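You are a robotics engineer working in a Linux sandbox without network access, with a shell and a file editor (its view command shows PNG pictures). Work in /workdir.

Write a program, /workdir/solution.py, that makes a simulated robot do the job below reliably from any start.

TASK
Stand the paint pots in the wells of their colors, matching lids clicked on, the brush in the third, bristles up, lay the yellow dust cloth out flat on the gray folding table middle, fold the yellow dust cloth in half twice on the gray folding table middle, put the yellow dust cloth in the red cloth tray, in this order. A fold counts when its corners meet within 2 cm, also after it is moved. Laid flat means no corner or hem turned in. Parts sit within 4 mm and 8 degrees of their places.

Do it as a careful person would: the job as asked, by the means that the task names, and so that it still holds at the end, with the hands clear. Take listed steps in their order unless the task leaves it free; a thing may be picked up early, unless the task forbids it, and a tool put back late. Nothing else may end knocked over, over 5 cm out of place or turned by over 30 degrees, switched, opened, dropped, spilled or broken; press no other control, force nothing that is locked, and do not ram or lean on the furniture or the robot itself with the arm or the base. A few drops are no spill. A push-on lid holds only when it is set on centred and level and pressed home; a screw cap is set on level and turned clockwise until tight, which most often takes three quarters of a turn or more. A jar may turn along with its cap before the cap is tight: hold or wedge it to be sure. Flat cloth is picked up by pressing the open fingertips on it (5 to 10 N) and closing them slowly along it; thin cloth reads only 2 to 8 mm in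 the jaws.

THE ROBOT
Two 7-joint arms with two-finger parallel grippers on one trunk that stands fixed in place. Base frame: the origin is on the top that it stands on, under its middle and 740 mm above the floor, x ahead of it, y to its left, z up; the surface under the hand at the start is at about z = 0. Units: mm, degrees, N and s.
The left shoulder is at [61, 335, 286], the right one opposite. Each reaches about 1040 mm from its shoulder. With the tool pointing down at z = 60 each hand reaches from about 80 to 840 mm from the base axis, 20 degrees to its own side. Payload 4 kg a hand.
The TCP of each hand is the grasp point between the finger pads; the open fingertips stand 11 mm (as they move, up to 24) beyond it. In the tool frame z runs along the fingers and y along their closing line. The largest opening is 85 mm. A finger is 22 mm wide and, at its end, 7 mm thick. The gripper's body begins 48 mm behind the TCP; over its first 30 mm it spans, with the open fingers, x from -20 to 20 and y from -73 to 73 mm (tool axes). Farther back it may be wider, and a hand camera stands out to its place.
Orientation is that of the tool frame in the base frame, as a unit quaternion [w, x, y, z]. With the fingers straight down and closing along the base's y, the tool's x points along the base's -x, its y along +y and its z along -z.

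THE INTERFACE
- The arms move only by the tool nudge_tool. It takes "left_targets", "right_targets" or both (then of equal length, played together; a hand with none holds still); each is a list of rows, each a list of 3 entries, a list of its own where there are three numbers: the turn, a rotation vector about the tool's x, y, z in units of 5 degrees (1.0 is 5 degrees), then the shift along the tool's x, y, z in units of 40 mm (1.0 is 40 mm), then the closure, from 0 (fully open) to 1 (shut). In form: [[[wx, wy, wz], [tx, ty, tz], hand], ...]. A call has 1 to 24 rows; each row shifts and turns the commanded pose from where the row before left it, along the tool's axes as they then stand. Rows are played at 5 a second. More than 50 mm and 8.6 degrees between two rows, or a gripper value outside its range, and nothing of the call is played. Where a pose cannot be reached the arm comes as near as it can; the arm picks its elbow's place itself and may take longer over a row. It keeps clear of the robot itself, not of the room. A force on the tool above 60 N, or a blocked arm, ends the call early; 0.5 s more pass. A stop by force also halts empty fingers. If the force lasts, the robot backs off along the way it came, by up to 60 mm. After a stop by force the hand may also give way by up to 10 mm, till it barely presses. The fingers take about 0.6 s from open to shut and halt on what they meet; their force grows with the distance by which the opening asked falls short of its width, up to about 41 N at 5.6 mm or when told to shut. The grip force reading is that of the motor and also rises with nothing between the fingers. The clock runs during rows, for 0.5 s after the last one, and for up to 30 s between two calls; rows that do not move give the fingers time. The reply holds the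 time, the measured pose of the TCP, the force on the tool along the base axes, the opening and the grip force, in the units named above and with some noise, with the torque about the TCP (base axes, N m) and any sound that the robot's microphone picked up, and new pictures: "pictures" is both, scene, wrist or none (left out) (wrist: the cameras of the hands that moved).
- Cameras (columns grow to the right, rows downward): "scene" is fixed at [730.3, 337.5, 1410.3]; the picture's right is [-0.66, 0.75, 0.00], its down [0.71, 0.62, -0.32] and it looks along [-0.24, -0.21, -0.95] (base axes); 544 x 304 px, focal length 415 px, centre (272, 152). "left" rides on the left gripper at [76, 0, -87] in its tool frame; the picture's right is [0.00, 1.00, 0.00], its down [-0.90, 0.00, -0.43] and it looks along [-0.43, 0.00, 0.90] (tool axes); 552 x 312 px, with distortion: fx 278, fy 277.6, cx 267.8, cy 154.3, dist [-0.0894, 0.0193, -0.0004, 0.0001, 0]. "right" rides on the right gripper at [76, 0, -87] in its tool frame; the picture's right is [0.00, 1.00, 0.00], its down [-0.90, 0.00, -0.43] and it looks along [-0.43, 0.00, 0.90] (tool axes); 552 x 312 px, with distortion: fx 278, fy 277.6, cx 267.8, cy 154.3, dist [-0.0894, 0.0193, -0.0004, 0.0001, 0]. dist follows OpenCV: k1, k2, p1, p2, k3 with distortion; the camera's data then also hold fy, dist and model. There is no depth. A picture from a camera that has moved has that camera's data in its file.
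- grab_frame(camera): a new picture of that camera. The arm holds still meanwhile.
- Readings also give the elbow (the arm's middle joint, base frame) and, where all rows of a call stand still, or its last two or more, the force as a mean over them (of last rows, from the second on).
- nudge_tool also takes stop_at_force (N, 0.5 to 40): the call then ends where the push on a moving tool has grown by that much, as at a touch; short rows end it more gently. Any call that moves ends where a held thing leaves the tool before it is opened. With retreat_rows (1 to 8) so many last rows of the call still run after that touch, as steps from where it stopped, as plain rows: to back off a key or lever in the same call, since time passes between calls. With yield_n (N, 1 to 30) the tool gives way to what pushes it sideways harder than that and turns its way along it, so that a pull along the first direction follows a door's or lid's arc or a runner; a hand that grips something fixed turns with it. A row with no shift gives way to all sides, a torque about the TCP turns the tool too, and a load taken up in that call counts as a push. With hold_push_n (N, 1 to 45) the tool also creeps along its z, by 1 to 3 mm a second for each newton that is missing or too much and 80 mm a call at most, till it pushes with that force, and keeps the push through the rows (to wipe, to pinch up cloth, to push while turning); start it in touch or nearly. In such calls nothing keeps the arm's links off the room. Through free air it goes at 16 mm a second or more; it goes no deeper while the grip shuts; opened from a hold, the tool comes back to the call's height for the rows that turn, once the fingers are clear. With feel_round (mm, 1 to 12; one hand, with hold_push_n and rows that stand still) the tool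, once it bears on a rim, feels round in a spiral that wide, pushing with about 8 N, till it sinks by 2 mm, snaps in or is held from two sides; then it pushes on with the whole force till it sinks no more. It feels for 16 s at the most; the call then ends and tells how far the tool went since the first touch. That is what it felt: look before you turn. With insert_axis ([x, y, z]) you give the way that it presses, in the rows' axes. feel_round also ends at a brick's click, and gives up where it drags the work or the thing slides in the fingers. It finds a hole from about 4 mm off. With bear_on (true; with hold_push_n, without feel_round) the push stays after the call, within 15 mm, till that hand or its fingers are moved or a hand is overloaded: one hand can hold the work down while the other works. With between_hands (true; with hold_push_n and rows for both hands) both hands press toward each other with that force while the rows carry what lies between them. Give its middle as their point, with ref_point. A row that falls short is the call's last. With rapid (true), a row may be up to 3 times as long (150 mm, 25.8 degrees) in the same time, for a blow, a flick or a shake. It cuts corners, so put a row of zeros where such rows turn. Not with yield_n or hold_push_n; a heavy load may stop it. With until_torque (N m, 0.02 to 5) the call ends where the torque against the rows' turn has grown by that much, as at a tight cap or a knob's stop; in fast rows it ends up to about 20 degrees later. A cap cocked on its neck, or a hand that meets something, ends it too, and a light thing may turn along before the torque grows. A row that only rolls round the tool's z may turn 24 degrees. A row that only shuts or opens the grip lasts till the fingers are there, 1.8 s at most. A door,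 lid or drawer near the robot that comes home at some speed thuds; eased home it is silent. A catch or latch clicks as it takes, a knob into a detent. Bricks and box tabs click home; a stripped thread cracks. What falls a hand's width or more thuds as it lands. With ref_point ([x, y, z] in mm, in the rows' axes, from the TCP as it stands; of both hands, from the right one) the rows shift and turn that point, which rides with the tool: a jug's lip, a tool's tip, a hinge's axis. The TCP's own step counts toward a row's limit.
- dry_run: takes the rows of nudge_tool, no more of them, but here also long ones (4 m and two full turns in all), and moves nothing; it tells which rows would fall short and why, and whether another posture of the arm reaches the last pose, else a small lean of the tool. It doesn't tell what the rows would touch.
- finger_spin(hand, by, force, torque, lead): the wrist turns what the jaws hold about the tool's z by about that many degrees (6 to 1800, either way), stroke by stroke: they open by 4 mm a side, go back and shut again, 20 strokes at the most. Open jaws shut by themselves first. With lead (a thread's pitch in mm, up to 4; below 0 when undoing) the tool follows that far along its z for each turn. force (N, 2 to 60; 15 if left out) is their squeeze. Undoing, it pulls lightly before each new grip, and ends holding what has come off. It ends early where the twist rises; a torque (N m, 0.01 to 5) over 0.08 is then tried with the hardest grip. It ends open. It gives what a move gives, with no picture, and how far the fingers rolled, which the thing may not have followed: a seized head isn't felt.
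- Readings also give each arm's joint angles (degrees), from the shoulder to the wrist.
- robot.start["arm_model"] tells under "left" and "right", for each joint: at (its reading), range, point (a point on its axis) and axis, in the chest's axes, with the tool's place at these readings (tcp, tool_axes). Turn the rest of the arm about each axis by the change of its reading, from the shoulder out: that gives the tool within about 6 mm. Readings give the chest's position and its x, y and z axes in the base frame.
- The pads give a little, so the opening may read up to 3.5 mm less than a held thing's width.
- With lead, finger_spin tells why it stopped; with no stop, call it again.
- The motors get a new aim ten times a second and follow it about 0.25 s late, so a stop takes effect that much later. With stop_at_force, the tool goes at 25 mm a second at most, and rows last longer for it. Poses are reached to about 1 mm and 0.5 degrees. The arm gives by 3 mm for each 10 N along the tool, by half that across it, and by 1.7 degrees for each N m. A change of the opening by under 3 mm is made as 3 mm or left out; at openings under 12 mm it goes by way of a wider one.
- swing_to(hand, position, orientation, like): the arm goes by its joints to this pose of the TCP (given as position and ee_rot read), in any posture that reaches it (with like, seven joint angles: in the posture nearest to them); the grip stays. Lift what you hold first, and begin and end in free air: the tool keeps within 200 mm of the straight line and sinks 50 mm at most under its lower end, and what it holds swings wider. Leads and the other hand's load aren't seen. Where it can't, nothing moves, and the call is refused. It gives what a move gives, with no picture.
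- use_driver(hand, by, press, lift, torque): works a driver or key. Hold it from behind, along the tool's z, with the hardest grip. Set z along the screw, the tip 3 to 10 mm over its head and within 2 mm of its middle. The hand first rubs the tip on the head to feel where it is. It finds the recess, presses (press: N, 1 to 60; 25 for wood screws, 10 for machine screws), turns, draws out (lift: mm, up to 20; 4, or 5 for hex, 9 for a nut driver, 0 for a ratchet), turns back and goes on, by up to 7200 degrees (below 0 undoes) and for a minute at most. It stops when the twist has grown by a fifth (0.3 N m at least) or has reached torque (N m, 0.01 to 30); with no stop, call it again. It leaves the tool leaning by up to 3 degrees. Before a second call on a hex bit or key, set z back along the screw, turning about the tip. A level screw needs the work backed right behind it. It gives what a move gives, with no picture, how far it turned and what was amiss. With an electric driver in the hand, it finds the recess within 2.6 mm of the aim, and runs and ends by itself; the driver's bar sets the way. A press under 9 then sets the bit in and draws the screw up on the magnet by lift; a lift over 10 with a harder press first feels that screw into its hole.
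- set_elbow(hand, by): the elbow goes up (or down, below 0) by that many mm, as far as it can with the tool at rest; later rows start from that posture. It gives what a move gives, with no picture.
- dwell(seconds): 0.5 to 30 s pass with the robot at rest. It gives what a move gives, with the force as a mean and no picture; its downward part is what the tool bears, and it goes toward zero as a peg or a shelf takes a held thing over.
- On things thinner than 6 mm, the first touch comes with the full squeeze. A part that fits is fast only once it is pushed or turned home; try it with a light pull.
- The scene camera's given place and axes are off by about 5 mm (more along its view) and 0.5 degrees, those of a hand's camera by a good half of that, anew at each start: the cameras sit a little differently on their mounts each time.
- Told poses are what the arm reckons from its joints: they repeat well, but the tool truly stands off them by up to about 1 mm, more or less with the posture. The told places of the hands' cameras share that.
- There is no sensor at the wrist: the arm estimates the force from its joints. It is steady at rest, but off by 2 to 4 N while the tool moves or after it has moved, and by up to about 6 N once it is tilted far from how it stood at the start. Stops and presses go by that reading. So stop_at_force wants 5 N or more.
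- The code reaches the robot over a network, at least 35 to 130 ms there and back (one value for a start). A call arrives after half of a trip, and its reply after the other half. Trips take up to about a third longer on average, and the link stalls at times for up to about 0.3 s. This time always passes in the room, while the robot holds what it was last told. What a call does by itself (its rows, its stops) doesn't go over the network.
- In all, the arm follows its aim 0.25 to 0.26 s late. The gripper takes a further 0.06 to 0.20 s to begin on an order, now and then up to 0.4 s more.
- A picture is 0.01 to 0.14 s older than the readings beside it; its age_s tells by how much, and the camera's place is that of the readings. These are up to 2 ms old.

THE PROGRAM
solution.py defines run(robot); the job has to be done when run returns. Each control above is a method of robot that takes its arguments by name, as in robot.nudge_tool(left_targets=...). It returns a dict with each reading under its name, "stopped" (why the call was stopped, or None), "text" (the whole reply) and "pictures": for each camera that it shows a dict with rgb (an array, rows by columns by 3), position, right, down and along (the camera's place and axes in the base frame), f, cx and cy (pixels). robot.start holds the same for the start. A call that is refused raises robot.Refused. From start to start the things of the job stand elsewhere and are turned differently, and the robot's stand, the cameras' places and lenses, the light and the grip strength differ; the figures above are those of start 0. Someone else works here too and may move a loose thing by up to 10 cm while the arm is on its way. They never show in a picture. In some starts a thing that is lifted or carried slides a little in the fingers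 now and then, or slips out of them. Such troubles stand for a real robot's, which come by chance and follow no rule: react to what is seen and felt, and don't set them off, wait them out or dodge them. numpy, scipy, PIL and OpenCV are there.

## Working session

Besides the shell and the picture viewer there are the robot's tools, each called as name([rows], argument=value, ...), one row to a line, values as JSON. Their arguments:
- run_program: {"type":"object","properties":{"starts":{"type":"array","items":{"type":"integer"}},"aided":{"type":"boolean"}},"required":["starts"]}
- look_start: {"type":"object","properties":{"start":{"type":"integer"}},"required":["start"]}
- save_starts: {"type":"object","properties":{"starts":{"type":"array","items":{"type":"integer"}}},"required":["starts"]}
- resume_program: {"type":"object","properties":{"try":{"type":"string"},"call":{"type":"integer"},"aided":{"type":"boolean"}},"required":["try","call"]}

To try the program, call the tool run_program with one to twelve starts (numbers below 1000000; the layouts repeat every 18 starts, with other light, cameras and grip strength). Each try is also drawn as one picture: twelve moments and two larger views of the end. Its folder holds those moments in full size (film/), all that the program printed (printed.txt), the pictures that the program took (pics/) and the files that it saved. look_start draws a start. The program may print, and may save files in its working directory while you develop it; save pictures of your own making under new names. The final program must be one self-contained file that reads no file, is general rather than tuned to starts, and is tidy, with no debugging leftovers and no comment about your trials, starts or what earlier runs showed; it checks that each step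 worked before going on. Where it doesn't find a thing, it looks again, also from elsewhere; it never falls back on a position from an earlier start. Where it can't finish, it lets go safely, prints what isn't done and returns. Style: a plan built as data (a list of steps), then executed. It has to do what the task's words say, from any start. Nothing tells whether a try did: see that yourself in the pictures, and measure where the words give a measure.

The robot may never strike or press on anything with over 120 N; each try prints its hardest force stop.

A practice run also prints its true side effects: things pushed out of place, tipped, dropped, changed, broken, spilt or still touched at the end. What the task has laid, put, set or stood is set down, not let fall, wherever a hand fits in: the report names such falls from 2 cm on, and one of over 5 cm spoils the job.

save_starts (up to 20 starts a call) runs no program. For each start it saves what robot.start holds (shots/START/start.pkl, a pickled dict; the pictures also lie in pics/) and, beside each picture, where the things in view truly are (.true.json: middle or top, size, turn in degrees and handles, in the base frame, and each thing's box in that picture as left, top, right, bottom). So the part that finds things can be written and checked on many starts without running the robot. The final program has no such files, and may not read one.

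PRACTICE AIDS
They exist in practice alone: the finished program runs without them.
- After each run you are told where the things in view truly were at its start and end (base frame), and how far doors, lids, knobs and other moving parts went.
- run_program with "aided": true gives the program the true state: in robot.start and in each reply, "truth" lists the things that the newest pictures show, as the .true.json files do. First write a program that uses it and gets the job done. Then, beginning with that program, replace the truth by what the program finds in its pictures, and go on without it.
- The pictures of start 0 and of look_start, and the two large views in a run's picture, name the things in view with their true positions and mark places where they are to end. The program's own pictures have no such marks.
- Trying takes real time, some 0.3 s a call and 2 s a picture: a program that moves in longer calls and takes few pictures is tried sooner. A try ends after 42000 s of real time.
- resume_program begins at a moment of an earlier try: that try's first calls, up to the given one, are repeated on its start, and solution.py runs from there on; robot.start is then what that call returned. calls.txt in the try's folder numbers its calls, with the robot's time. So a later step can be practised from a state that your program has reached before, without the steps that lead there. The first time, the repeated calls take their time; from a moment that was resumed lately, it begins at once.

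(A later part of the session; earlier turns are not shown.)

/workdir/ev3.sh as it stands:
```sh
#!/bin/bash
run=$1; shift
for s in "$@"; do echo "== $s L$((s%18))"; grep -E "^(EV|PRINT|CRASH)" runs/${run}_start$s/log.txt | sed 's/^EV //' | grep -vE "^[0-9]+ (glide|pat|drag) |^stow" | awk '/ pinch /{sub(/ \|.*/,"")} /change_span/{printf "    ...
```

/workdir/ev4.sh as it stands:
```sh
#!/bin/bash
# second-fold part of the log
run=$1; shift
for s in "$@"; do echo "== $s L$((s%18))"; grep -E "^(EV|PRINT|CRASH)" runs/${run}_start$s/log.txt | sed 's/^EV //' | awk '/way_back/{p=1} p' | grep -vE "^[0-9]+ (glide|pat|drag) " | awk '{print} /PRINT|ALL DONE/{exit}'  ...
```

```bash
cd /workdir; cat src/f_sheet.py; sed -n '/def fold_again/,/into the tray/p' old/src_031/h_work.py; sed -n '/def second_hold/,/def wings/p' old/src_031/h_work.py
```

```text
# ---------------------------------------------------------------- seeing the cloth

CLOTH = np.array([333.0, 272.0])


def fit_line(points):
    """A point on the line through these points, its direction, and how far they stray from it."""
    dx, dy, x, y = cv2.fitLine(np.float32(points), cv2.DIST_HUBER, 0.7, 0.01, 0.01)[:, 0].astype(float)
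    along = np.array([dx, dy]) * np.sign(np.array([dx, dy]) @ (points[-1] - points[0]))
    return np.array([x, y]), along, float(np.std((points - (x, y)) @ across(along)))


def crossing(first, second):
    normal = across(second[1])
    return first[0] + first[1] * ((second[0] - first[0]) @ normal) / (first[1] @ normal + 1e-9)


def side_lengths(corners):
    return np.linalg.norm(np.roll(corners, -1, 0) - corners, axis=1)


def is_yellow(colours):
    red, blue = colours[..., 1], colours[..., 2]
    return (blue < -0.52) & (red < 0.6) & (red < -0.45 * blue)


def wings(view, hand, line):
    """How far a cloth that is pinched across its middle reaches along a line and against it: mostly, and at the most."""
    tip, out, aside, reaches = tip_of(hand.pose)[:2], np.arange(40.0, 190), np.arange(-44.0, 45, 2), []
    for way in (line, -line):
        places = tip + out[:, None] * way + aside[:, None, None] * across(line)
        colours, seen = view.at(np.dstack([places, np.full(places.shape[:2], 3.0)]))
        cloth = opened(is_yellow(colours) & seen, 1)
        ends = [out[row].max() for row in cloth if row.sum() > 50]
        reaches.append(np.percentile(ends, (50, 92)) if len(ends) > 4 else (math.nan, math.nan))
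    return np.array(reaches)


@dataclasses.dataclass(eq=False)
class Corner:
    """A point of the outline that may be one of the cloth's corners."""
    xy: np.ndarray
    sides: tuple                # the headings in which the outline leaves it, anticlockwise and clockwise
    index: int = 0
    trust: float = 1.0


class Sheet:
    """The cloth as one picture shows it from above: its outline runs anticlockwise, a point to each mm."""

    def __init__(self, view, near, reach=330, z=2.0):
        self.grid, colours, seen = view.plan(z, near, reach, 1.0)
        self.shade = colours[..., 0]
        red, blue = colours[..., 1], colours[..., 2]
        yellow = is_yellow(colours) & seen
        sheen = (blue < -0.27) & (red < -0.5 * blue) & (red > 0) & (self.shade > 0) & seen
        sheen &= closed(yellow, 12) | closed(yellow | opened(sheen & ~yellow, 4), 5)
        found = blobs(opened(closed(yellow | sheen, 2), 2), 2500)
        if not found:
            raise Trouble("the cloth is not in sight")
        self.mask = ndimage.binary_fill_holes(found[0])
        border = max(cv2.findContours(self.mask.astype(np.uint8), cv2.RETR_EXTERNAL, cv2.CHAIN_APPROX_NONE)[0], key=len)[:, 0]
        self.whole = ndimage.minimum_filter(seen, 9, mode="constant")[border[:, 1], border[:, 0]].mean() > 0.985
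        points = ndimage.gaussian_filter1d(self.grid[border[:, 1], border[:, 0]], 1.5, axis=0, mode="wrap")
        points = points[::int(np.sign(cv2.contourArea(np.float32(points), True)))]
        run = np.r_[0, np.cumsum(np.linalg.norm(np.diff(points, axis=0), axis=1))]
        self.outline = np.array([np.interp(np.arange(run[-1]), run, column) for column in points.T]).T
        self.area, self.centre = float(self.mask.sum()), self.grid[self.mask].mean(0)

    def stretch(self, first, last):
        return self.outline.take(np.arange(first, last), 0, mode="wrap")

    def quad(self):
        """The four-sided figure that fits the outline; its first side is a long one."""
        box = rectangle(*box_round(self.outline))[::-1]
        box = np.roll(box, int(apart(box[0], box[1]) < apart(box[1], box[2])), 0)
        lines = []
        for a, b in zip(box, np.roll(box, -1, 0)):
            along, depth = ((self.outline - a) @ np.c_[unit(b - a), across(unit(b - a))]).T
            mine = (depth < 45) & (along > 14) & (along < apart(a, b) - 14)
            lines.append(fit_line(self.outline[mine][np.argsort(along[mine])]) if mine.sum() > 20 else (a, unit(b - a)))
        return np.array([crossing(lines[i - 1], lines[i]) for i in range(4)])

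    def strays(self):
        """How far the outline strays from its four-sided figure, in mm: along the sides, and at each corner."""
        quad = self.quad()
        sides = np.array([block(a, b, 0, 0) for a, b in zip(quad, np.roll(quad, 1, 0))])
        reach, off = np.linalg.norm(self.outline[:, None] - quad, axis=2), plan_gap(self.outline, sides).min(1)
        near = reach <= np.clip(1.7 * reach.min(0), 30, 60)
        return off[~near.any(1)].max(initial=0), np.maximum(reach.min(0) - 2, (off[:, None] * near).max(0))

    def tips(self):
        """For each corner of its four-sided figure: its place, the way outward from it, and how much of it is missing."""
        quad = self.quad()
        return [(xy, unit(unit(xy - a) + unit(xy - b)), flaw)
                for xy, a, b, flaw in zip(quad, np.roll(quad, 1, 0), np.roll(quad, -1, 0), self.strays()[1])]

    def slack(self):
        """A spot just inside each corner; and for the long sides, the short ones and the diagonals, how much each pair lacks."""
        places, quad = self.grid[self.inside(13)], self.quad()
        spots = np.array([places[np.argmax(places @ outward)] for _, outward, _ in self.tips()])
        groups = (((0, 1), (2, 3)), (1, 0)), (((1, 2), (3, 0)), (0, 1)), (((0, 2), (1, 3)), (1, 1))
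        return spots, [{(i, j): max(np.linalg.norm(CLOTH * sides) - apart(quad[i], quad[j]),
                                    np.linalg.norm((CLOTH - 31) * sides) - apart(spots[i], spots[j])) for i, j in pairs}
                       for pairs, sides in groups]

    def flaws(self, size):
        """How far the outline is from a rectangle of this size, in mm: in length, in width, along its sides, at its corners."""
        along, corners = self.strays()
        return np.r_[abs(side_lengths(self.quad()).reshape(2, 2) - size).max(0), along, corners.max()]

    def fits(self, size, *limits):
        return bool(np.all(self.flaws(size) < limits))

    @property
    def folded(self):
        """Whether it is small and square like a cloth that is folded."""
        return self.area < 0.6 * np.prod(CLOTH) and self.area > 0.88 * np.prod(box_round(self.outline)[2:])

    def roughness(self, region):
        """The steepest changes of shade within a region, in per cent for each mm."""
        slopes = np.hypot(*np.gradient(cv2.GaussianBlur(self.shade, (0, 0), 1.8)))
        return 100 * float(np.percentile(slopes[region], 97)) if region.any() else math.inf

    def inside(self, margin):
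        return cv2.distanceTransform(self.mask.astype(np.uint8), cv2.DIST_L2, 3) > margin

    def corners(self):
        """The outline's points that look most like a corner lying flat: sharp, square, straight-sided and smooth."""
        before, after = (np.roll(self.outline, step, 0) - self.outline for step in (14, -14))
        angles = np.degrees(np.arctan2(after[:, 0] * before[:, 1] - after[:, 1] * before[:, 0], (after * before).sum(1))) % 360
        inside, corners = self.inside(4), []
        for i in np.flatnonzero((angles == ndimage.minimum_filter1d(angles, 41, mode="wrap")) & (angles < 135)):
            first, second = fit_line(self.stretch(i - 30, i - 4)), fit_line(self.stretch(i + 5, i + 31))
            angle = 180 - wrap(bearing(second[1]) - bearing(first[1]))
            blunt = min(apart(crossing(first, second), self.outline[i]), 8.0)
            inward = bearing(second[1] - first[1])
            rough = self.roughness(inside & (np.linalg.norm(self.grid - self.outline[i], axis=2) < 42))
            doubt = ((angle - 90) / 22) ** 2 + (max(0.0, blunt - 2) / 2.5) ** 2 + ((first[2] + second[2]) / 1.2) ** 2 \
                + min(3.0, (rough / 2.5) ** 2)
            corners.append(Corner(self.outline[i] - heading(inward) * min(blunt, 2.5),
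                                  (bearing(second[1]), bearing(-first[1])), i, math.exp(-doubt / 2)))
        return sorted(corners, key=lambda corner: -corner.trust)

    def hem_end(self, index, last):
        """A plain point of the outline, to stand in for the first or the last corner of a hem."""
        along = bearing(fit_line(self.stretch(index - 15, index + 16))[1]) + 90 * last
        return Corner(self.outline[index % len(self.outline)], (along, along + 90), index, 0.04)

    def hems(self):
        """Stretches of the outline that may each be one hem: how likely that is, its two ends, and its true length."""
        corners, round_it, hems = self.corners()[:6], len(self.outline), []
        pairs = list(itertools.permutations(corners, 2))
        for corner in corners[:3]:
            pairs += [(corner, self.hem_end(corner.index + 220, True)), (self.hem_end(corner.index - 220, False), corner)]
        sides = (self.quad() - np.roll(self.quad(), 1, 0)) * (self.area > 0.65 * np.prod(CLOTH))
        before, after = (np.roll(self.outline, step, 0) for step in (40, -40))
        chords = (after - before) / np.linalg.norm(after - before, axis=1, keepdims=True)
        dents = ((self.outline - before) * chords[:, ::-1] * [-1, 1]).sum(1)
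        for a, b in pairs:
            gap, length = apart(a.xy, b.xy), (b.index - a.index) % round_it
            if gap < 110 or length > 420:
                continue
            side = CLOTH[int(length < 305 and abs(sides @ unit(b.xy - a.xy)).max() < 292)]
            dent = max(0.0, dents.take(np.arange(a.index + 25, a.index + length - 25), mode="wrap").max() - 3)
            between = max([0.0] + [corner.trust for corner in corners if 20 < (corner.index - a.index) % round_it < length - 20])
            worth = math.sqrt(max(a.trust, 0.005) * max(b.trust, 0.005)) * min(1.0, length / 200) ** 2 \
                + 0.3 * math.exp(-((gap - side) / 16) ** 2) * (length < gap * 1.04 and a in corners and b in corners)
            worth *= (1.0 if side == CLOTH[1] else 0.6 * math.exp(-(max(0, length - 345) / 30) ** 2)) \
                / (1 + (dent / 9) ** 2) / (1 + (between / 0.25) ** 2)
            hems.append((worth, a, b, side if min(a.trust, b.trust) > 0.1 and length > 160 else min(side, length)))
        return [hem for hem in hems if hem[3] > 210]
    def fold_again(self):
        """Both layers are held if the pinch at the open side is thick and neither layer stays behind on the table."""
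        flight = self.handler.plan(self.second_hold(self.corners))
        if not flight:
            raise Trouble("no way to fold the cloth again")
        held, reaches = self.handler.pinch(flight, self.SECOND_FORCE), self.wings(flight)
        mostly, most = reaches[:, :, 0], reaches[:, :, 1]
        uneven = np.any(abs(np.diff(mostly) + 1) > 13) or np.any(most - mostly > 11)
        if uneven or np.any(held < (3.7, 2.6)) or held.max() > 9.5:
            self.handler.put_back(flight, FULL_OPEN)
            raise Trouble("both layers of the cloth could not be taken")
        self.handler.glide(flight)
        self.handler.let_go(flight)
        if not self.lies_folded(self.landed_quarter(flight), 10, 8, 6, 9.5):
            raise Trouble("the second fold is not true")

    def lies_folded(self, corners, *limits):
        """Looks at the cloth that is folded twice."""
        sheet = self.see(260, corners, 3 + self.floor)
        self.folds, self.corners = 2, ordered(sheet.quad(), corners)
        return sheet.fits(QUARTER, *np.multiply(limits, self.leeway))

    # ------------------------------------------------------------ into the tray
        def second_holds(flight):
            half = flight.shape[[3, 0, 1, 2]]
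            return [self.second_hold(spun(half - half.mean(0), turn) + half.mean(0) - (abs(turn) * 1.5, 0)) for turn in (0, -5, 5)]

        corners = np.roll(corners, -int(apart(corners[1], corners[2]) > apart(corners[0], corners[1])), 0)
        inset = (14, 17, 12)[self.misses % 3]
        return self.middle_hold(corners[:2].mean(0), corners[2:].mean(0), CLOTH[0], (inset, inset), 46.0, lean=(-15, -34, -38),
                                bias=1.0, clockwise=0.12, rear=-5 * heading(laid.course) if laid else np.zeros(2), then=second_holds)

    def second_hold(self, half):
        """The hold by the middles of the open side and of the crease.

        The half that leads comes underneath and falls a little short. The bias makes up for that, and so does the way
        in which a top layer comes to lie: slightly to the left of the lower one."""
        def turn_to_edge(flight):
            corners = self.landed_quarter(flight)
            return (wrap(120 - bearing(corners[3] - corners[1])) / 110) ** 2

        a, b = half[[0, 3]].mean(0), half[1:3].mean(0)
        return self.middle_hold(a, b, CLOTH[1], self.SECOND_INSETS[self.rounds % 3], FULL_OPEN, lean=self.SECOND_LEAN,
                                bias=self.SECOND_BIAS, rear=-5 * across(unit(b - a)), after=turn_to_edge)

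    @staticmethod
    def landed_quarter(flight):
        open_end = flight.part(-1)[0][0]
        first = apart(open_end, flight.shape[0]) < apart(open_end, flight.shape[1])
        return flight.shape[[0, 1, 2, 3] if first else [1, 0, 3, 2]]

    def wings(self, flight):
```

```bash
cd /workdir; ./ev3.sh 032 168 169 177 | cut -c1-130
```

```text
== 168 L6
173 see [246,138,234,157] w67.8 c76.1| n34 t 68
190 pinch [2.5 2.8] rl o40 2@33 3@32 s243 $9 at [230 120] c-45
   243 0236 see [305,270,333,262] w9.6 c31.0| n39 t 21
261 stretch True 1@20 2@21 by [11 55]
276 see [335,272,327,264] w3.0 c35.9| n41 t 9
290 stroke True 1@69 len 82
305 see [331,270,329,271] w4.0 c32.7| n43 t 6
328 pinch F1 [2.8 2.5] rl o46  s241 $7 at [250 150] c135
   241 0352 see [275,256,272,226] w4.3 c6.5| n45 t 31
367 stroke True 1@22 len 28
380 see [275,254,274,228] w3.0 c7.7| n46 t 17
395 pinch [1.2 0.3] rl o40 1@28 0@26 s243 $9 at [230  90] c-45
401 put_back
401 turn_over False
414 pinch [0. 0.] rl o40 1@65 0@91 s243 $9 at [230 120] c-45
420 put_back
429 see [279,231,269,201] w4.6 c8.4| n51 t 17
448 pinch [2.5 1.9] rl o40 1@34 0@21 s243 $9 at [230  90] c-45
   248 5480 see [334,273,302,274] w4.5 c5.4| n56 t 16
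492 stretch True 0@12 3@21 by [16 25]
502 see [332,269,310,277] w6.7 c8.4| n58 t 17
515 stretch True 0@13 3@19 by [ 2 32]
526 see [333,266,309,277] w6.8 c8.7| n60 t 17
542 pinch [2.8 1.9] rl o40 1@34 0@21 s243 $10 at [270 120] c-30
   261 18583 see [281,272,310,276] w8.9 c9.2| n65 t 27
583 stretch False 2@18 1@20 by [10 51]
596 stretch True 2@87 1@20 by [10 51]
596 stretch False 0@12 3@20 by [27  6]
616 stretch True 0@12 3@94 by [27  6]
627 see [329,272,306,273] w7.0 c8.3| n66 t 17
CAP
== 169 L7
172 see [231,134,212,102] w17.5 c16.6| n34 t 69
219 pinch [1.9 2.5] rl o40 2@33 3@34 s173 $13 at [230 122] c-45
   157 -16266 see [242,186,240,256] w28.8 c21.6| n39 t 38
286 pinch [3.1 2.5] rl o40 2@41 3@19 s191 $11 at [230 122] c-45
   150 -41330 see [264,164,280,212] w22.3 c26.5| n43 t 44
363 pinch [2.5 2.8] lr o40 3@11 0@34 s243 $30 at [230  62] c105
   267 24left the tool set_down<lay<spread
403 see [285,258,261,239] w7.9 c7.9| n48 t 38
416 stretch True 3@5 0@21 by [29 29]
416 stretch False 1@6 2@57 by [41 41]
416 stretch False 1@6 2@90 by [41 41]
427 stretch True 1@75 2@57 by [41 41]
436 see [315,278,306,219] w13.4 c22.2| n50 t 34
454 stretch True 0@18 1@12 by [16  3]
471 stretch True 2@13 3@5 by [12 58]
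480 see [331,266,313,272] w5.8 c19.6| n51 t 13
480 turn_over False
506 pinch [2.5 3.1] rl o40 1@33 2@34 s304 $19 at [250 152] c-30
   320 16left the tool set_down<lay<spread
552 see [326,266,335,271] w7.0 c15.6| n57 t 11
586 stroke True 3@34 len 41
603 see [324,270,335,269] w2.5 c21.4| n60 t 8
603 stretch False 3@18 0@22 by [17 17]
603 stretch False 3@18 0@93 by [17 17]
603 stretch False 3@83 0@22 by [17 17]
603 stretch False 3@18 3@138 by [17 17]
603 stretch False 0@148 0@22 by [17 17]
603 stretch False 3@18 1@19 by [ 4 22]
618 stretch True 3@96 1@19 by [ 4 22]
632 see [328,256,321,275] w6.2 c26.5| n63 t 9
632 stretch False 3@19 0@21 by [19 15]
632 stretch False 3@19 0@92 by [17 17]
632 stretch False 3@83 0@21 by [19 15]
632 stretch False 3@19 3@137 by [17 17]
632 stretch False 0@147 0@21 by [19 15]
CAP
== 177 L15
171 see [229,148,236,115] w55.6 c28.7| n34 t 73
189 pinch [2.3 2.7] rl o40 2@32 3@33 s243 $16 at [210 120] c-45
   227 -16left the tool set_down<lay<spread
227 see [264,268,292,207] w11.8 c18.6| n38 t 38
265 pinch [2.7 2.3] rl o40 1@32 2@37 s243 $12 at [270 180] c-45
   267 24301 see [341,271,295,239] w12.4 c14.1| n43 t 24
313 stretch True 1@20 2@23 by [42  6]
335 see [337,275,318,241] w3.7 c8.5| n46 t 23
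335 stretch False 2@21 3@23 by [29 12]
335 stretch False 2@21 3@79 by [29 12]
335 stretch False 2@21 2@108 by [29 12]
353 stretch True 0@20 2@21 by [38  2]
363 see [327,262,308,252] w9.3 c12.1| n48 t 16
385 pinch [2.3 2.7] rl o40 0@37 1@37 s243 $12 at [270 180] c-45
   257 14421 see [334,274,330,268] w4.9 c5.8| n53 t 10
436 pinch F1 [2.3 2.3] rl o46  s241 $1 at [260 150] c-30
436 wings [[[141,142],[144,144]],[[145,147],[140,148]]]| n55 t 41
   241 0462 see [279,170,275,165] w2.0 c3.3| n59 t 13 03:5 12:3
504 see [279,169,275,163] w1.2 c3.1| n62 t 9 03:5 12:3
PRINT press the crease: the first fold is not true
514 see [279,169,274,163] w1.5 c3.7| n64 t 9 03:5 12:3
541 pinch [2.7] r o36 3@138 s0 $1 at [260 150] c75
571 see [323,120,277,152] w41.1 c29.5| n67 t 40 01:69 23:37
597 pinch [2.3 2.3] lr o40 2@54 0@42 s304 $14 at [230 150] c-135
   312 8638 see [319,266,328,187] w33.1 c30.5| n72 t 23
CAP
```

```bash
cd /workdir; ./ev3.sh 032 165 162 | cut -c1-130; ./ev3.sh 032 186 | head -24 | cut -c1-130
```

```text
== 165 L3
PRINT green lid: the green lid slipped from the fingers
234 see [225,162,249,188] w78.3 c86.7| n44 t 71
255 pinch [1.9 2.4] rl o40 0@57 1@37 s191 $12 at [230 -40] c60
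   211 20302 see [182,149,274,174] w57.0 c59.5| n48 t 50 02:65
323 pinch [3.1 2.4] lr o40 1@32 0@32 s243 $12 at [250  20] c-90
   263 20383 see [297,255,281,269] w13.0 c18.2| n53 t 29
397 stretch True 3@20 0@25 by [29 29]
413 stretch True 1@20 2@21 by [61  1]
426 see [306,259,341,270] w13.1 c16.5| n56 t 22
438 stretch True 3@20 0@20 by [24 24]
451 see [299,258,335,272] w10.2 c6.7| n59 t 24
467 pinch [2.4 2.9] rl o40 2@35 3@36 s243 $9 at [230  80] c-45
   258 15506 see [330,276,326,265] w1.6 c5.4| n64 t 9
526 pinch F1 [2.9 2.9] rl o46  s241 $2 at [270  20] c-30
526 wings [[[142,144],[148,151]],[[143,143],[142,144]]]| n66 t 41
   241 0548 see [277,166,272,169] w2.3 c3.5| n68 t 8 03:4 12:6
587 see [277,166,274,166] w1.1 c2.4| n69 t 8 03:3 12:6
left the tool drag<g<slide_to_edge
606 see [268,163,270,167] w2.2 c4.0| n70 t 10 03:3 12:6
left the tool drag<g<slide_to_edge
627 see [264,163,263,166] w3.6 c6.5| n71 t 9 03:3 12:7
627 way_back c90->90 depth 25 len 281 open side far
637 take_edge 12.4| n72 t 11 OB,IB,IT,OT [[-250,-92,1],[-256,-94,4],[-524,-94,-10],[-522,-93,-10]]
CAP
== 162 L0
PRINT cream pot: the cream pot is not where it was
170 see [203,185,215,106] w31.8 c29.8| n36 t 61
188 pinch [2.8 2.4] rl o40 2@25 3@35 s243 $10 at [230 100] c-45
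   201 -42232 see [321,245,335,281] w5.3 c10.1| n41 t 28
242 stretch True 2@26 3@19 by [20 20]
249 see [320,264,336,278] w7.2 c7.5| n42 t 16
249 stretch False 1@19 2@30 by [ 4 19]
249 stretch False 1@96 2@30 by [ 4 19]
249 stretch False 2@160 2@30 by [ 4 19]
249 stretch False 2@30 0@18 by [22  4]
261 stretch True 2@30 0@123 by [22  4]
274 see [329,271,328,271] w3.5 c4.7| n44 t 8
294 pinch F1 [2.8 2.4] rl o46  s241 $5 at [240 100] c-30
294 wings [[[137,140],[136,138]],[[144,144],[138,139]]]| n46 t 42
   241 0315 see [283,169,275,170] w1.6 c6.5| n48 t 17 03:8 12:9
353 see [283,170,276,169] w0.9 c4.7| n49 t 10 03:7 12:9
PRINT press the crease: the first fold is not true
362 see [283,170,275,168] w1.3 c4.8| n51 t 10 03:7 12:9
406 pinch [2.8 2.4] lr o36 3@29 1@31 s235 $23 at [270  40] c60
   255 20447 see [333,274,324,273] w4.3 c5.4| n56 t 10
473 pinch F1 [2.8 2.8] rl o46  s243 $9 at [240 130] c135
473 wings [[[140,140],[141,145]],[[145,146],[142,145]]]| n58 t 42
   243 0504 see [274,167,279,168] w4.1 c7.7| n62 t 17 03:10 12:9
556 see [277,166,278,167] w3.2 c5.3| n65 t 10 03:9 12:8
left the tool drag<g<slide_to_edge
582 see [275,166,277,167] w3.1 c4.1| n67 t 11 03:10 12:8
606 see [272,166,266,167] w1.7 c4.7| n68 t 11 03:17 12:8
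606 way_back c95->95 depth 25 len 279 open side cam
616 take_edge 13.2| n69 t 18 OB,IB,IT,OT [[-246,156,1],[-244,158,9],[-515,145,2],[-511,137,-17]]
628 tow 4.8| n70 t 34 SPREAD 70 OB,IB,IT,OT [[-6,1,1],[-4,2,9],[-40,-15,12],[-68,-20,27]]
631 reopen_fold 4.0| n71 t 151 OB,IB,IT,OT [[-6,1,1],[-4,2,9],[-129,-9,148],[-158,-26,137]]
634 close_fold 4.0| n72 t 30 SPREAD 38 OB,IB,IT,OT [[-6,1,1],[-3,2,7],[7,-18,8],[-24,-20,28]]
CAP
== 186 L6
152 see [246,139,234,158] w68.3 c76.2| n33 t 68
170 pinch [2.2 2.2] rl o40 2@34 3@32 s243 $10 at [230 122] c-45
   251 8217 see [334,278,332,269] w1.7 c4.6| n38 t 5
234 pinch F1 [3. 3.] rl o46  s243 $2 at [260 152] c-30
234 wings [[[138,139],[141,142]],[[143,143],[145,147]]]| n40 t 42
   243 0257 see [277,169,278,168] w1.1 c4.1| n44 t 13 03:2 12:7
299 see [277,166,278,166] w1.2 c3.5| n47 t 6 03:2 12:7
left the tool drag<g<slide_to_edge
318 see [282,166,247,170] w6.2 c8.4| n48 t 7 03:2 12:7
left the tool drag<g<slide_to_edge
337 see [284,166,225,175] w3.2 c8.9| n49 t 7 03:2 12:6
337 way_back c105->105 depth 21 len 282 open side far
348 take_edge 2.2| n50 t 16 OB,IB,IT,OT [[-247,-275,1],[-252,-276,3],[-523,-275,2],[-522,-277,1]]
360 tow 3.0| n51 t 23 SPREAD 56 OB,IB,IT,OT [[-4,0,1],[-10,-2,3],[-47,-36,3],[-50,-5,22]]
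363 reopen_fold 2.2| n52 t 151 OB,IB,IT,OT [[2,-1,1],[-5,-3,3],[-96,-41,139],[-121,-10,151]]
366 close_fold 2.2| n53 t 29 SPREAD 38 OB,IB,IT,OT [[2,-1,1],[-5,-3,3],[1,-37,4],[-1,-6,26]]
378 see [175,136,170,141] w3.5 c8.6| n55 t 23 SPREAD 36 OB,IB,IT,OT [[2,-1,1],[-5,-3,3],[-2,-35,4],[-7,1,3]]
lies_folded True
left the tool drag<g<slide_to_edge
409 see [176,145,169,135] w3.6 c8.3| n58 t 24 SPREAD 34 T[0, 1]
left the tool drag<g<slide_to_edge
425 see [176,147,171,132] w3.6 c9.3| n59 t 19 SPREAD 36 T[0, 1]
444 take_edge 5.9| n60 t 19 SPREAD 37 T[0, 1]
```

```bash
cd /workdir; for r in 028 029 030 031; do for d in runs/${r}_start*; do s=${d##*start}; grep -E "^(EV|PRINT)" $d/log.txt | sed 's/^EV //' | awk -v s="$r/$s" '/ pinch /&&/o85/{p=1; printf "\n%s ", s; sub(/ span.*/,""); sub(/^[0-9]+ pinch /,""); printf "%s ", $0; next} p&&/wings/{sub(/^[0-9]+ wings /,""); sub(/\| n[0-9]+ open [0-9.]+ top [0-9]+ z [^ ]*/,""); printf "%s ", $0; next} p&&/put_back/{printf "REJ"; p=0} p&&/ see /{match($0,/SPREAD.*/); printf "%s", substr($0,RSTART,70); p=0}'; done; done | grep -v '^$' | cut -c1-190
```

```text
028/100 F2 [3.9 3.6] rl o85  [[[100,101],[98,99]],[[96,97],[98,99]]]  03:3 12:5  REJ
028/100 F2 [12.5  3.6] rl o85  [[[99,100],[nan,nan]],[[97,97],[97,98]]]  03:2 12:9  REJ
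028/100 F2 [3.9 3.9] rl o85  [[[99,101],[96,97]],[[95,95],[101,103]]]  03:18 12:3  REJ
028/100 F2 [4.4 3.9] rl o85  [[[nan,nan],[nan,nan]],[[93,94],[nan,nan]]]  03:19 12:3  SPREAD 24 T[2, 3] OB,IT,OT-IB [[7,-6],[-1,1],[22,-8]]
028/101 F2 [4.8 3.7] rl o85  [[[103,103],[102,103]],[[97,98],[98,98]]]  03:3 12:5  SPREAD 13 T[0, 1] OB,IT,OT-IB [[6,-5],[-5,-4],[-4,-1]]
028/101 F2 [4.8 6. ] rl o85  [[[102,103],[104,105]],[[100,105],[99,99]]]  03:14 12:2  SPREAD 17 T[0, 1] OB,IT,OT-IB [[13,-8],[-2,-5],[3,-6]]
028/103 F2 [3.9 6.4] rl o85  [[[97,99],[95,96]],[[98,98],[99,101]]]  03:3 12:3  REJ
028/103 F2 [8.1 3.2] rl o85  [[[93,93],[nan,nan]],[[97,98],[nan,nan]]]  03:3 12:3  SPREAD 22 T[0, 1] OB,IT,OT-IB [[19,-11],[14,-1],[20,1]]
028/103 F2 [4.4 3.2] rl o85  [[[99,101],[95,96]],[[100,100],[96,98]]]  03:2 12:5  SPREAD 17 T[0, 1] OB,IT,OT-IB [[8,-1],[-7,8],[-2,7]]
028/104 F2 [3.6 2.8] rl o85  [[[101,104],[97,98]],[[109,111],[99,101]]]  03:8 12:2  REJ
028/104 F2 [4.4 3.6] rl o85  [[[nan,nan],[nan,nan]],[[96,98],[nan,nan]]]  03:13 12:3  SPREAD 42 T[2, 3] OB,IT,OT-IB [[10,-3],[-24,21],[-3,13]]
028/104 F2 [4.8 3.6] rl o85  [[[99,100],[91,91]],[[98,98],[97,100]]]  03:21 12:6  SPREAD 35 T[2, 3] OB,IT,OT-IB [[10,-4],[-17,7],[16,-5]]
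028/106 F2 [4.4 4. ] rl o85  [[[94,96],[102,103]],[[98,98],[98,102]]]  03:17 12:5  REJ
028/106 F2 [4.4 4. ] rl o85  [[[94,97],[91,92]],[[96,96],[nan,nan]]]  03:20 12:5  SPREAD 50 T[2, 3] OB,IT,OT-IB [[11,-6],[-1,5],[18,37]]
028/107 F2 [4.3 4.3] rl o85  [[[99,101],[nan,nan]],[[99,100],[95,96]]]  03:2 12:3  SPREAD 11 T[0, 1] OB,IT,OT-IB [[7,-3],[-1,0],[4,-1]]
028/108 F2 [4.  2.9] lr o85  [[[98,99],[95,95]],[[106,106],[94,98]]]  03:2 12:24  REJ
028/109 F2 [3.2 3.5] rl o85  [[[103,104],[113,117]],[[98,99],[100,105]]]  03:2 12:19  REJ
028/109 F2 [3.5 3.5] rl o85  [[[95,96],[95,97]],[[nan,nan],[nan,nan]]]  03:20 12:14  REJ
028/109 F2 [4.5 3.5] rl o85  [[[103,105],[102,109]],[[98,98],[98,99]]]  03:12 12:8  SPREAD 17 T[2, 3] OB,IT,OT-IB [[8,-4],[-4,-5],[-4,3]]
028/109 F2 [4.8 3.5] rl o85  [[[101,103],[105,107]],[[96,97],[99,101]]]  03:3 12:7  SPREAD 20 T[2, 3] OB,IT,OT-IB [[13,-2],[-3,3],[-6,4]]
028/97 F2 [4.7 5.3] rl o85  [[[104,105],[91,91]],[[100,102],[101,101]]]  03:4 12:3  SPREAD 10 T[0, 1] OB,IT,OT-IB [[8,-6],[2,-2],[6,-5]]
028/97 F2 [4.3 4.7] rl o85  [[[102,104],[100,100]],[[100,101],[99,101]]]  03:8 12:3  SPREAD 18 T[0, 1] OB,IT,OT-IB [[13,-3],[-5,-1],[-3,1]]
028/98 F2 [4.3 3.7] rl o85  [[[97,99],[100,102]],[[96,97],[98,99]]]  03:6 12:3  SPREAD 16 T[0, 1] OB,IT,OT-IB [[13,-5],[-2,-8],[-2,-5]]
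028/98 F2 [4.3 4. ] rl o85  [[[100,101],[101,102]],[[97,98],[100,101]]]  03:4 12:4  SPREAD 13 T[0, 1] OB,IT,OT-IB [[11,-6],[-1,-6],[-2,-5]]
028/99 F2 [4.9 3.4] rl o85  [[[99,101],[nan,nan]],[[99,100],[99,99]]]  03:2 12:7  SPREAD 11 T[0, 1] OB,IT,OT-IB [[8,-4],[-1,-9],[8,-7]]
028/99 F2 [5.7 3.4] rl o85  [[[101,101],[96,98]],[[101,101],[99,101]]]  03:4 12:16  SPREAD 24 T[0, 1] OB,IT,OT-IB [[9,-5],[-2,3],[15,-2]]
030/123 F2 [4.3 6.5] rl o85  [[[93,97],[103,103]],[[98,99],[101,101]]]  03:5 12:4  REJ
030/124 F2 [4.1 3.5] rl o85  [[[96,98],[92,92]],[[98,98],[97,98]]]  03:3 12:2  SPREAD 15 T[2, 3] OB,IT,OT-IB [[11,-3],[-4,-1],[-1,-1]]
030/125 F2 [5.3 3.6] rl o85  [[[97,98],[96,97]],[[97,98],[103,104]]]  03:10 12:3  REJ
030/125 F2 [4.8 3.9] rl o85  [[[98,99],[95,96]],[[96,96],[100,101]]]  03:4 12:3  REJ
030/128 F2 [4.1 4.3] lr o85  [[[105,106],[96,96]],[[95,96],[97,97]]]  03:2 12:10  REJ
030/130 F2 [4.9 3.6] rl o85  [[[96,98],[103,104]],[[99,99],[97,98]]]  03:5 12:5  
030/131 F2 [6.7 3.8] rl o85  [[[96,97],[91,93]],[[99,100],[99,101]]]  03:4 12:3  SPREAD 33 T[2, 3] OB,IT,OT-IB [[27,-19],[18,-21],[23,-17]]
030/135 F2 [6.1 4.5] rl o85  [[[93,94],[nan,nan]],[[99,99],[100,101]]]  03:3 12:2  REJ
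030/136 F2 [4.4 6. ] rl o85  [[[103,103],[94,95]],[[99,101],[97,98]]]  03:9 12:6  SPREAD 31 T[0, 1] OB,IT,OT-IB [[27,-16],[11,-11],[16,-1]]
030/136 F2 [6.4 2.8] rl o85  [[[100,101],[99,100]],[[99,100],[96,97]]]  03:5 12:3  REJ
030/137 F2 [4.7 3.6] rl o85  [[[100,102],[100,101]],[[103,106],[nan,nan]]]  03:5 12:4  SPREAD 24 T[0, 1] OB,IT,OT-IB [[9,-5],[-4,13],[-6,12]]
030/137 F2 [4.7 2.9] rl o85  [[[99,100],[100,101]],[[108,109],[95,98]]]  03:5 12:3  REJ
030/139 F2 [4.  3.2] rl o85  [[[107,107],[94,95]],[[104,106],[nan,nan]]]  03:12 12:5  SPREAD 35 T[0, 1] OB,IT,OT-IB [[33,-11],[21,-1],[25,2]]
031/140 F2 [4.  3.5] rl o85  [[[102,104],[93,94]],[[96,97],[98,99]]]  03:2 12:14  SPREAD 19 T[0, 1] OB,IT,OT-IB [[7,-3],[-4,-4],[14,-10]]
031/142 F2 [4.4 5.2] rl o85  [[[103,104],[nan,nan]],[[97,98],[97,98]]]  03:6 12:4  SPREAD 14 T[0, 1] OB,IT,OT-IB [[13,-6],[3,-4],[9,-4]]
031/143 F2 [3.6 4. ] rl o85  [[[104,105],[97,99]],[[103,112],[98,99]]]  03:20 12:4  REJ
031/143 F2 [5.1 3.6] lr o85  [[[97,100],[98,101]],[[93,101],[94,95]]]  03:3 12:29  SPREAD 69 T[2, 3] OB,IT,OT-IB [[61,-33],[5,-13],[2,-12]]
031/143 F2 [5.5 6.5] lr o85  [[[98,100],[99,100]],[[97,97],[96,97]]]  03:8 12:11  SPREAD 23 T[2, 3] OB,IT,OT-IB [[9,-1],[-10,0],[-10,6]]
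031/144 F2 [4.  4.3] rl o85  [[[92,94],[nan,nan]],[[97,97],[92,92]]]  03:2 12:18  SPREAD 23 T[0, 1] OB,IT,OT-IB [[8,-5],[5,-13],[17,-14]]
031/144 F2 [4.3 3.3] rl o85  [[[105,105],[98,100]],[[107,116],[100,101]]]  03:19 12:3  SPREAD 23 T[0, 1] OB,IT,OT-IB [[22,-8],[13,-6],[10,-7]]
031/145 F2 [3.2 4.4] rl o85  [[[99,99],[98,98]],[[97,97],[101,102]]]  03:2 12:10  REJ
031/147 F2 [4.5 3.2] rl o85  [[[94,95],[92,94]],[[95,96],[98,99]]]  03:5 12:15  SPREAD 15 T[0, 1] OB,IT,OT-IB [[10,0],[-1,-9],[11,-4]]
031/148 F2 [3.2 3.6] rl o85  [[[106,109],[100,101]],[[101,107],[97,99]]]  03:22 12:3  REJ
031/148 F2 [3.2 3.6] rl o85  [[[102,102],[101,102]],[[100,108],[99,101]]]  03:16 12:2  REJ
```

```bash
cd /workdir; for r in 024 025 026 027; do for d in runs/${r}_start*; do s=${d##*start}; grep -E "^(EV|PRINT)" $d/log.txt | sed 's/^EV //' | grep -A1 -E "pinch.*(F2|o85|o54)" | tr '\n' ' ' | sed -E 's/-- /\n/g' | sed -E "s/^/$r\/$s /; s/ span [^|]*//; s/ open [0-9.]+ top [0-9]+ z [^ ]*//g; s/ n[0-9]+//g" ; echo; done; done | grep -v '^$' | cut -c1-170 | head -60
```

```text
025/54 462 pinch F1 [2.5 2.5] lr o54 | 03:293 12:292 01:278 23:265  
025/54 583 pinch F2 [2.5 3.2] rl o54 | 03:8 12:9  
025/54 651 pinch F2 [4.8 4.8] rl o54 | 03:7 12:4  
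025/54 716 pinch F2 [6.5 3.2] rl o54 | 03:5 12:5  
025/57 579 pinch F1 [2.3 2.7] lr o54 | 03:289 12:292 01:274 23:275  
025/57 665 pinch F2 [2.7 3.1] rl o54 | 03:11 12:5  
025/57 733 pinch F2 [4.4 6.3] rl o54 | 03:23 12:4  
025/58 399 pinch F1 [2.3 2.3] lr o54 | 03:279 12:287 01:276 23:274  
025/61 750 pinch F1 [2.3 2.3] lr o54 | 03:281 12:292 01:275 23:266  
025/62 539 pinch F1 [2.5 2.5] lr o54 | 03:291 12:291 01:277 23:275  
025/62 652 pinch F2 [4.7 3.7] lr o54 | 03:12 12:6  
025/62 701 pinch F2 [4.7 4. ] lr o54 | 03:8 12:27  
025/62 750 pinch F2 [12.4  4. ] lr o54 | 03:13 12:26  
025/65 350 pinch F1 [2.5 2.5] lr o54 | 03:290 12:294 01:274 23:278  
025/65 444 pinch F2 [2.8 3.1] rl o54 | 03:10 12:21  
025/65 506 pinch F2 [3.7 3.1] rl o54 | 03:2 12:16  
025/65 565 pinch F2 [4.7 5.9] rl o54 | 03:2 12:25  
025/67 345 pinch F1 [2.4 2.4] lr o54 | 03:273 12:294 01:277 23:275  
025/67 639 pinch F1 [2.4 2.4] lr o54 | 03:269 12:280 01:263 23:275  
025/67 731 pinch F2 [6.7 2.4] rl o54 | 03:6 12:22  
025/69 359 pinch F1 [2.3 2.3] lr o54 | 03:272 12:292 01:272 23:278  
025/69 450 pinch F2 [2.7 3.5] rl o54 | 03:7 12:5  
025/69 504 pinch F2 [3.9 3.5] rl o54 | 03:4 12:15  
025/70 642 pinch F1 [2.4 2.4] lr o54 | 03:292 12:293 01:271 23:277  
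025/70 758 pinch F2 [2.4 3.6] lr o54 | 03:11 12:4  
025/77 517 pinch F1 [2.4 2.4] rl o54 | 03:293 12:292 01:279 23:272  
025/77 599 pinch F2 [2.4 3.5] lr o54 | 03:5 12:3  
025/77 657 pinch F2 [3.1 3.8] lr o54 | 03:3 12:15  
025/77 709 pinch F2 [3.8 4.5] lr o54 | 03:4 12:14  
025/78 565 pinch F1 [2.5 2.5] lr o54 | 03:283 12:271 01:270 23:271  
025/81 304 pinch F1 [2.3 2.3] lr o54 | 03:289 12:283 01:273 23:276  
025/81 390 pinch F2 [2.8 3.9] rl o54 | 03:2 12:9  
025/81 450 pinch F2 [3.2 3.9] rl o54 | 03:9 12:12  
025/81 506 pinch F2 [2.3 3.9] rl o54 | 03:13 12:8  
026/55 413 pinch F1 [2.2 2.2] rl o54 | 03:291 12:290 01:274 23:277  
026/55 501 pinch F2 [3.7 5.9] rl o85 | 03:4 12:13  
026/56 671 pinch F1 [2.3 2.8] rl o54 | 03:289 12:286 01:278 23:269  
026/56 758 pinch F2 [3.7 3.2] rl o85 | 03:16 12:12  
026/68 343 pinch F1 [2.7 2.4] lr o54 | 03:293 12:276 01:273 23:274  
026/68 712 pinch F1 [2.4 2.7] rl o54 | 03:273 12:279 01:275 23:274  
026/71 386 pinch F1 [2.5 2.5] rl o54 | 03:291 12:293 01:279 23:275  
026/71 472 pinch F2 [5.3 3.1] rl o85 | 03:18 12:3  
026/73 368 pinch F1 [2.4 2.4] rl o54 | 03:293 12:288 01:273 23:279  
026/73 457 pinch F2 [4.1 4.1] lr o85 | 03:9 12:7  
026/74 347 pinch F1 [2.3 2.3] lr o54 | 03:294 12:275 01:274 23:276  
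026/75 401 pinch F1 [2.4 2.7] lr o54 | 03:275 12:289 01:273 23:275  
026/75 494 pinch F2 [4.9 3.5] rl o85 | 03:8 12:7  
026/76 474 pinch F1 [2.6 2.6] rl o54 | 03:260 12:292 01:278 23:270  
026/76 557 pinch F2 [3.8 4.5] rl o85 | 03:69 12:7  
026/80 441 pinch F1 [2.7 2. ] lr o54 | 03:277 12:292 01:274 23:276  
026/80 534 pinch F2 [4.4 5.1] lr o85 | 03:2 12:2  
026/88 419 pinch F1 [2.4 2.4] rl o54 | 03:284 12:290 01:273 23:268  
026/88 506 pinch F2 [3.6 4.8] rl o85 | 03:24 12:11  
027/85 331 pinch F2 [4.8 6.7] lr o85 | 03:2 12:5  
027/86 462 pinch F2 [4.  5.2] rl o85 | 03:9 12:22  
027/87 398 pinch F2 [5.3 3.6] rl o85 | 03:2 12:7  
027/89 359 pinch F2 [4.4 4.4] rl o85 | 03:4 12:6  
027/92 351 pinch F2 [4.4 3.7] rl o85 | 03:19 12:13  
027/92 849 pinch F2 [3.7 4.8] rl o85 | 03:5 12:6  
027/95 558 pinch F2 [4.  4.8] rl o85 | 03:4 12:6  
```

```bash
cd /workdir; sed -n 1,140p src/a_core.py
```

```text
import contextlib
import dataclasses
import functools
import itertools
import math
import re

import cv2
import numpy as np
from scipy import ndimage, optimize
from scipy.spatial.transform import Rotation

FULL_OPEN = 85.0
CAMERA_TILT = 25.5
CAMERA_PLACE = np.array([76.0, 0.0, -87.0])
WRIST_TO_TCP = 309.5
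GIVE = 0.3                      # mm that the arm gives along the tool for each newton
JOINT_GIVE = np.array([0.07, 0.075, 0.06, 0.05, 0, 0, 0])       # degrees that each joint gives for each N m


class Trouble(Exception):
    """A step cannot go on as planned."""


# ---------------------------------------------------------------- geometry
# A hand's pose is seven numbers: x, y, z of the TCP, the heading of the tool's x (the camera's side),
# the lean of the fingers toward the base's x and y, in degrees, and the opening.

def unit(v):
    v = np.asarray(v, float)
    return v / max(np.linalg.norm(v), 1e-9)


def apart(a, b):
    return float(np.linalg.norm(np.asarray(a)[:2] - np.asarray(b)[:2]))


def heading(degrees):
    return np.array([math.cos(math.radians(degrees)), math.sin(math.radians(degrees))])


def bearing(v):
    return math.degrees(math.atan2(v[1], v[0]))


def wrap(degrees, period=360.0):
    return (degrees + period / 2) % period - period / 2


def across(v):
    return np.array([-v[1], v[0]])


def spun(v, degrees):
    """Vectors in the plane, turned anticlockwise."""
    c, s = heading(degrees)
    return np.asarray(v, float) @ np.array([[c, s], [-s, c]])


def pose(xy, z, yaw, lean=(0.0, 0.0), opening=FULL_OPEN):
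    return np.array([xy[0], xy[1], z, yaw, lean[0], lean[1], opening], float)


def axes_of(p):
    """The tool's axes, as columns, for one pose or an array of poses."""
    flat = np.radians(np.reshape(p, (-1, 7))[:, 3:6])
    zero = np.zeros(len(flat))
    c, s = np.cos(flat[:, 0]), np.sin(flat[:, 0])
    upright = np.stack([c, s, zero, s, -c, zero, zero, zero, zero - 1], 1).reshape(-1, 3, 3)
    lean = Rotation.from_rotvec(np.c_[flat[:, 2], -flat[:, 1], zero]).as_matrix()
    return (lean @ upright).reshape(np.shape(p)[:-1] + (3, 3))


def pose_of(position, axes, near_yaw, opening):
    z = axes[:, 2]
    lean = unit(z[:2]) * math.degrees(math.acos(np.clip(-z[2], -1, 1)))
    upright = Rotation.from_rotvec([-lean[1], lean[0], 0.0], degrees=True).as_matrix() @ axes
    return pose(position, position[2], near_yaw + wrap(bearing(upright[:, 0]) - near_yaw), lean, opening)


def moved(p, dxy=(0.0, 0.0), dz=0.0, opening=None):
    p = p + np.array([dxy[0], dxy[1], dz, 0, 0, 0, 0.0])
    if opening is not None:
        p[6] = opening
    return p


def tip_reach(opening):
    """How far the fingertips stand beyond the TCP at this opening."""
    return 24.0 - 0.935 * (56.94 - np.sqrt(57.15 ** 2 - (opening / 2 - 4.9) ** 2))


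def tip_pose(xy, z, yaw, lean=(0.0, 0.0), opening=0.0):
    """The pose that puts the middle between the fingertips at this place."""
    return by_tips(pose(xy, z, yaw, lean, opening))


def by_tips(poses):
    """Poses given by the place of the fingertips, as poses of the TCP."""
    poses = np.array(poses)
    poses[..., :3] -= axes_of(poses)[..., 2] * tip_reach(poses[..., 6, None])
    return poses


def tip_of(p):
    return p[:3] + axes_of(p)[:, 2] * tip_reach(p[6])


def view_pose(xy, height, yaw, tilt=CAMERA_TILT, opening=FULL_OPEN):
    """The pose whose camera looks at this place from this height: straight down at the full tilt."""
    p = pose(np.asarray(xy)[:2] + heading(yaw) * height * math.tan(math.radians(CAMERA_TILT - tilt)),
             height, yaw, heading(yaw) * tilt, opening)
    p[:3] -= axes_of(p) @ CAMERA_PLACE
    return p


def rows_between(a, b, step=45.0, angle=8.0):
    d = b - a
    tilt, lean = math.hypot(d[4], d[5]), max(math.hypot(a[4], a[5]), math.hypot(b[4], b[5]))
    return max(np.linalg.norm(d[:3]) / step, math.hypot(abs(d[3]) + tilt * lean / 120, tilt) / angle)


# ---------------------------------------------------------------- the arms

class Kinematics:
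    """An arm's joints, worked for many postures at once."""

    def __init__(self, model, chest, chest_axes, sign):
        frame = np.array(chest_axes, float).T
        self.sign = sign
        self.rest = np.radians(model["at"])
        self.limits = np.array(model["range"], float)
        self.points = np.array(model["point"]) @ frame.T + chest
        self.axes = np.array([unit(a) for a in model["axis"]]) @ frame.T
        self.skews = np.array([np.cross(np.eye(3), a) for a in self.axes])
        self.tcp = frame @ model["tcp"] + chest
        self.tool = Rotation.from_matrix(frame @ np.array(model["tool_axes"]).T).as_matrix()
        self.foot, self.shoulder = self.points[0], self.points[1]
        self.upper = np.linalg.norm(self.points[3] - self.points[1])
        self.fore = np.linalg.norm(self.points[5] - self.points[3])
```

```bash
cd /workdir; ./ev4.sh 032 228 181 | cut -c1-140; cat t_shots.py; grep -E "^SHOT" runs/032_start228/log.txt | awk '{print $2,$3}' | tail -32 | tr '\n' ';'
```

```text
== 228 L12
362 way_back c95->95 depth 24 len 277 open side far
376 take_edge 2.5| n50 t 17 [[-241,-153,1],[-245,-155,3],[-512,-148,1],[-511,-155,-2]]
387 tow 2.5| n51 t 34 SPREAD 61 [[-5,-12,1],[-8,-13,3],[-39,-7,9],[-59,0,25]]
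394 close_fold 2.5| n53 t 41 SPREAD 49 [[3,-11,1],[-1,-12,3],[-16,-4,39],[-26,-12,41]]
try 1.07 48 8: 401 close_fold 2.5| n55 t 41 SPREAD 47 [[4,-9,1],[0,-10,3],[-5,-17,40],[-17,-23,41]]
try 0.82 48 0: 408 close_fold 2.5| n57 t 34 SPREAD 37 [[4,-9,1],[0,-10,3],[1,-11,29],[-13,-12,34]]
try 1.2 48 0: 415 close_fold 2.5| n59 t 40 SPREAD 46 [[4,-8,1],[0,-9,3],[-14,-11,37],[-19,-18,40]]
try 1.07 36 0: 422 close_fold 2.5| n61 t 41 SPREAD 52 [[4,-8,1],[0,-9,3],[-17,-8,36],[-27,-20,41]]
try 1.07 48 0: 429 close_fold 2.5| n63 t 40 SPREAD 46 [[4,-8,1],[0,-9,3],[-13,-10,37],[-19,-18,40]]
441 see [171,130,170,117] w7.7 c3.2| n65 t 49 SPREAD 54 [[4,-8,1],[1,-9,3],[-16,-6,33],[-21,-14,49]]
lies_folded False
475 see [165,140,172,126] w3.0 c6.4| n66 t 44 SPREAD 51 [[4,-8,1],[0,-9,3],[-21,-4,30],[-24,-11,44]]
501 see [173,131,165,139] w2.2 c7.3| n68 t 44 SPREAD 55 T[0, 1]
515 see [172,129,165,141] w1.9 c6.7| n69 t 43 SPREAD 57 T[0, 1]
529 see [172,129,164,141] w2.0 c8.5| n70 t 36 SPREAD 50 T[0, 1]
553 take_edge 6.4| n71 t 34 SPREAD 34 T[0, 1]
stow [5.6]| n72 t 36 SPREAD 34 T[0, 1]
576 see [167,135,170,136] w2.1 c5.6| n73 t 37 SPREAD 39 T[0, 1]
576 ALL DONE| n73 t 37 SPREAD 39 T[0, 1]
== 181 L1
336 way_back c95->95 depth 26 len 280 open side far
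346 take_edge 2.7| n46 t 15 [[-239,-192,1],[-245,-194,3],[-514,-188,8],[-515,-199,1]]
358 tow 2.7| n47 t 40 SPREAD 66 [[0,-1,1],[-5,-3,3],[-37,-32,5],[-52,-13,40]]
365 close_fold 2.7| n49 t 31 SPREAD 39 [[0,-1,1],[-4,-4,3],[11,-38,4],[2,-8,26]]
try 0.82 48 0: 372 close_fold 2.7| n51 t 31 SPREAD 24 [[2,0,1],[-3,-2,3],[14,-17,6],[1,-11,22]]
try 1.2 48 0: 379 close_fold 2.7| n53 t 33 SPREAD 25 [[2,0,1],[-3,-2,3],[14,-21,5],[3,-12,19]]
try 1.07 36 0: 386 close_fold 2.7| n55 t 35 SPREAD 29 [[2,0,1],[-3,-2,3],[15,-11,15],[3,-12,27]]
try 1.07 48 8: 393 close_fold 2.7| n57 t 31 SPREAD 40 [[5,0,1],[-1,-2,3],[23,-34,5],[12,-12,18]]
try 1.07 48 0: 399 close_fold 2.7| n59 t 31 SPREAD 32 [[6,0,1],[1,-2,3],[19,-28,9],[7,-12,19]]
411 see [170,136,163,139] w7.4 c19.5| n61 t 27 SPREAD 29 [[6,0,1],[1,-2,3],[20,-25,4],[13,-13,7]]
lies_folded False
449 see [166,140,165,143] w5.9 c8.7| n63 t 23 SPREAD 21 [[8,1,1],[3,-2,3],[19,-17,4],[12,-12,10]]
477 see [166,145,168,141] w5.7 c9.7| n65 t 23 SPREAD 20 T[0, 1]
492 see [163,145,168,141] w5.6 c8.9| n66 t 23 SPREAD 22 T[0, 1]
502 take_edge 4.1| n67 t 23 SPREAD 17 T[0, 1]
stow [4.1]| n68 t 35 SPREAD 18 T[0, 1]
536 see [168,140,175,137] w3.2 c8.0| n70 t 24 SPREAD 18 T[0, 1]
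536 ALL DONE| n70 t 24 SPREAD 18 T[0, 1]
"""t_shots.py RUN cols scale start:n,n ... -> raw shots with the true corners"""
import sys
from lib import *
run,cols,k=sys.argv[1],int(sys.argv[2]),float(sys.argv[3]); ims=[]
for a in sys.argv[4:]:
    s,ns=a.split(':'); S=load(run,s)
    for n in ns.split(','):
        for sh in ([S[int(n)]] if n.isdigit() else [x for x in S if x['tag'].startswith(n.replace('_',' '))]):
            im=cv2.resize(np.ascontiguousarray(sh['pic']['rgb'][...,::-1]),None,fx=k,fy=k,interpolation=cv2.INTER_CUBIC if k>1 else cv2.INTER_AREA); c=sh['truth'].get('yellow dust cloth')
            if c and sh['camera']!='scene':
                v=View(sh['pic'],85,sh['mount'] if sh['camera']=='left' else np.zeros(6),np.ones(3))
                for i,p in enumerate(v.pixels(np.array(c['own_corners']))):
                    if np.isfinite(p).all() and abs(p).max()<2000: dots(im,p,(255,0,0),k,2); cv2.putText(im,str(i),tuple((p*k+4).astype(int).tolist()),0,.4,(255,0,0))
            cv2.putText(im,f"{s}:{sh['n']} {sh['camera'][0]} {sh['tag'][:22]} {sh['opening'].get(sh['camera'],'')}",(3,12),0,.45,(0,0,255),1); ims.append(im)
mont(ims,'v/a.png',cols)
42 wings<g<fold_once;43 wings<g<fold_once;44 glide;45 look<see<g;46 look<see<g;47 look<see<g;48 look<see<g;49 look<see<g;50 take_edge;51 tow;52 reopen_fold;53 close_fold;54 reopen_fold;55 close_fold;56 reopen_fold;57 close_fold;58 reopen_fold;59 close_fold;60 reopen_fold;61 close_fold;62 reopen_fold;63 close_fold;64 look<see<g;65 look<see<g;66 look<see<g;67 look<stow<execute;68 look<see<g;69 look<see<g;70 look<see<g;71 take_edge;72 in;73 look<see<g;
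```

```bash
cd /workdir; python3 t_shots.py 032 3 0.9 228:49,50,51,52,53,65 181:45,46,47,48,49,61
```

```text
(no output)
```

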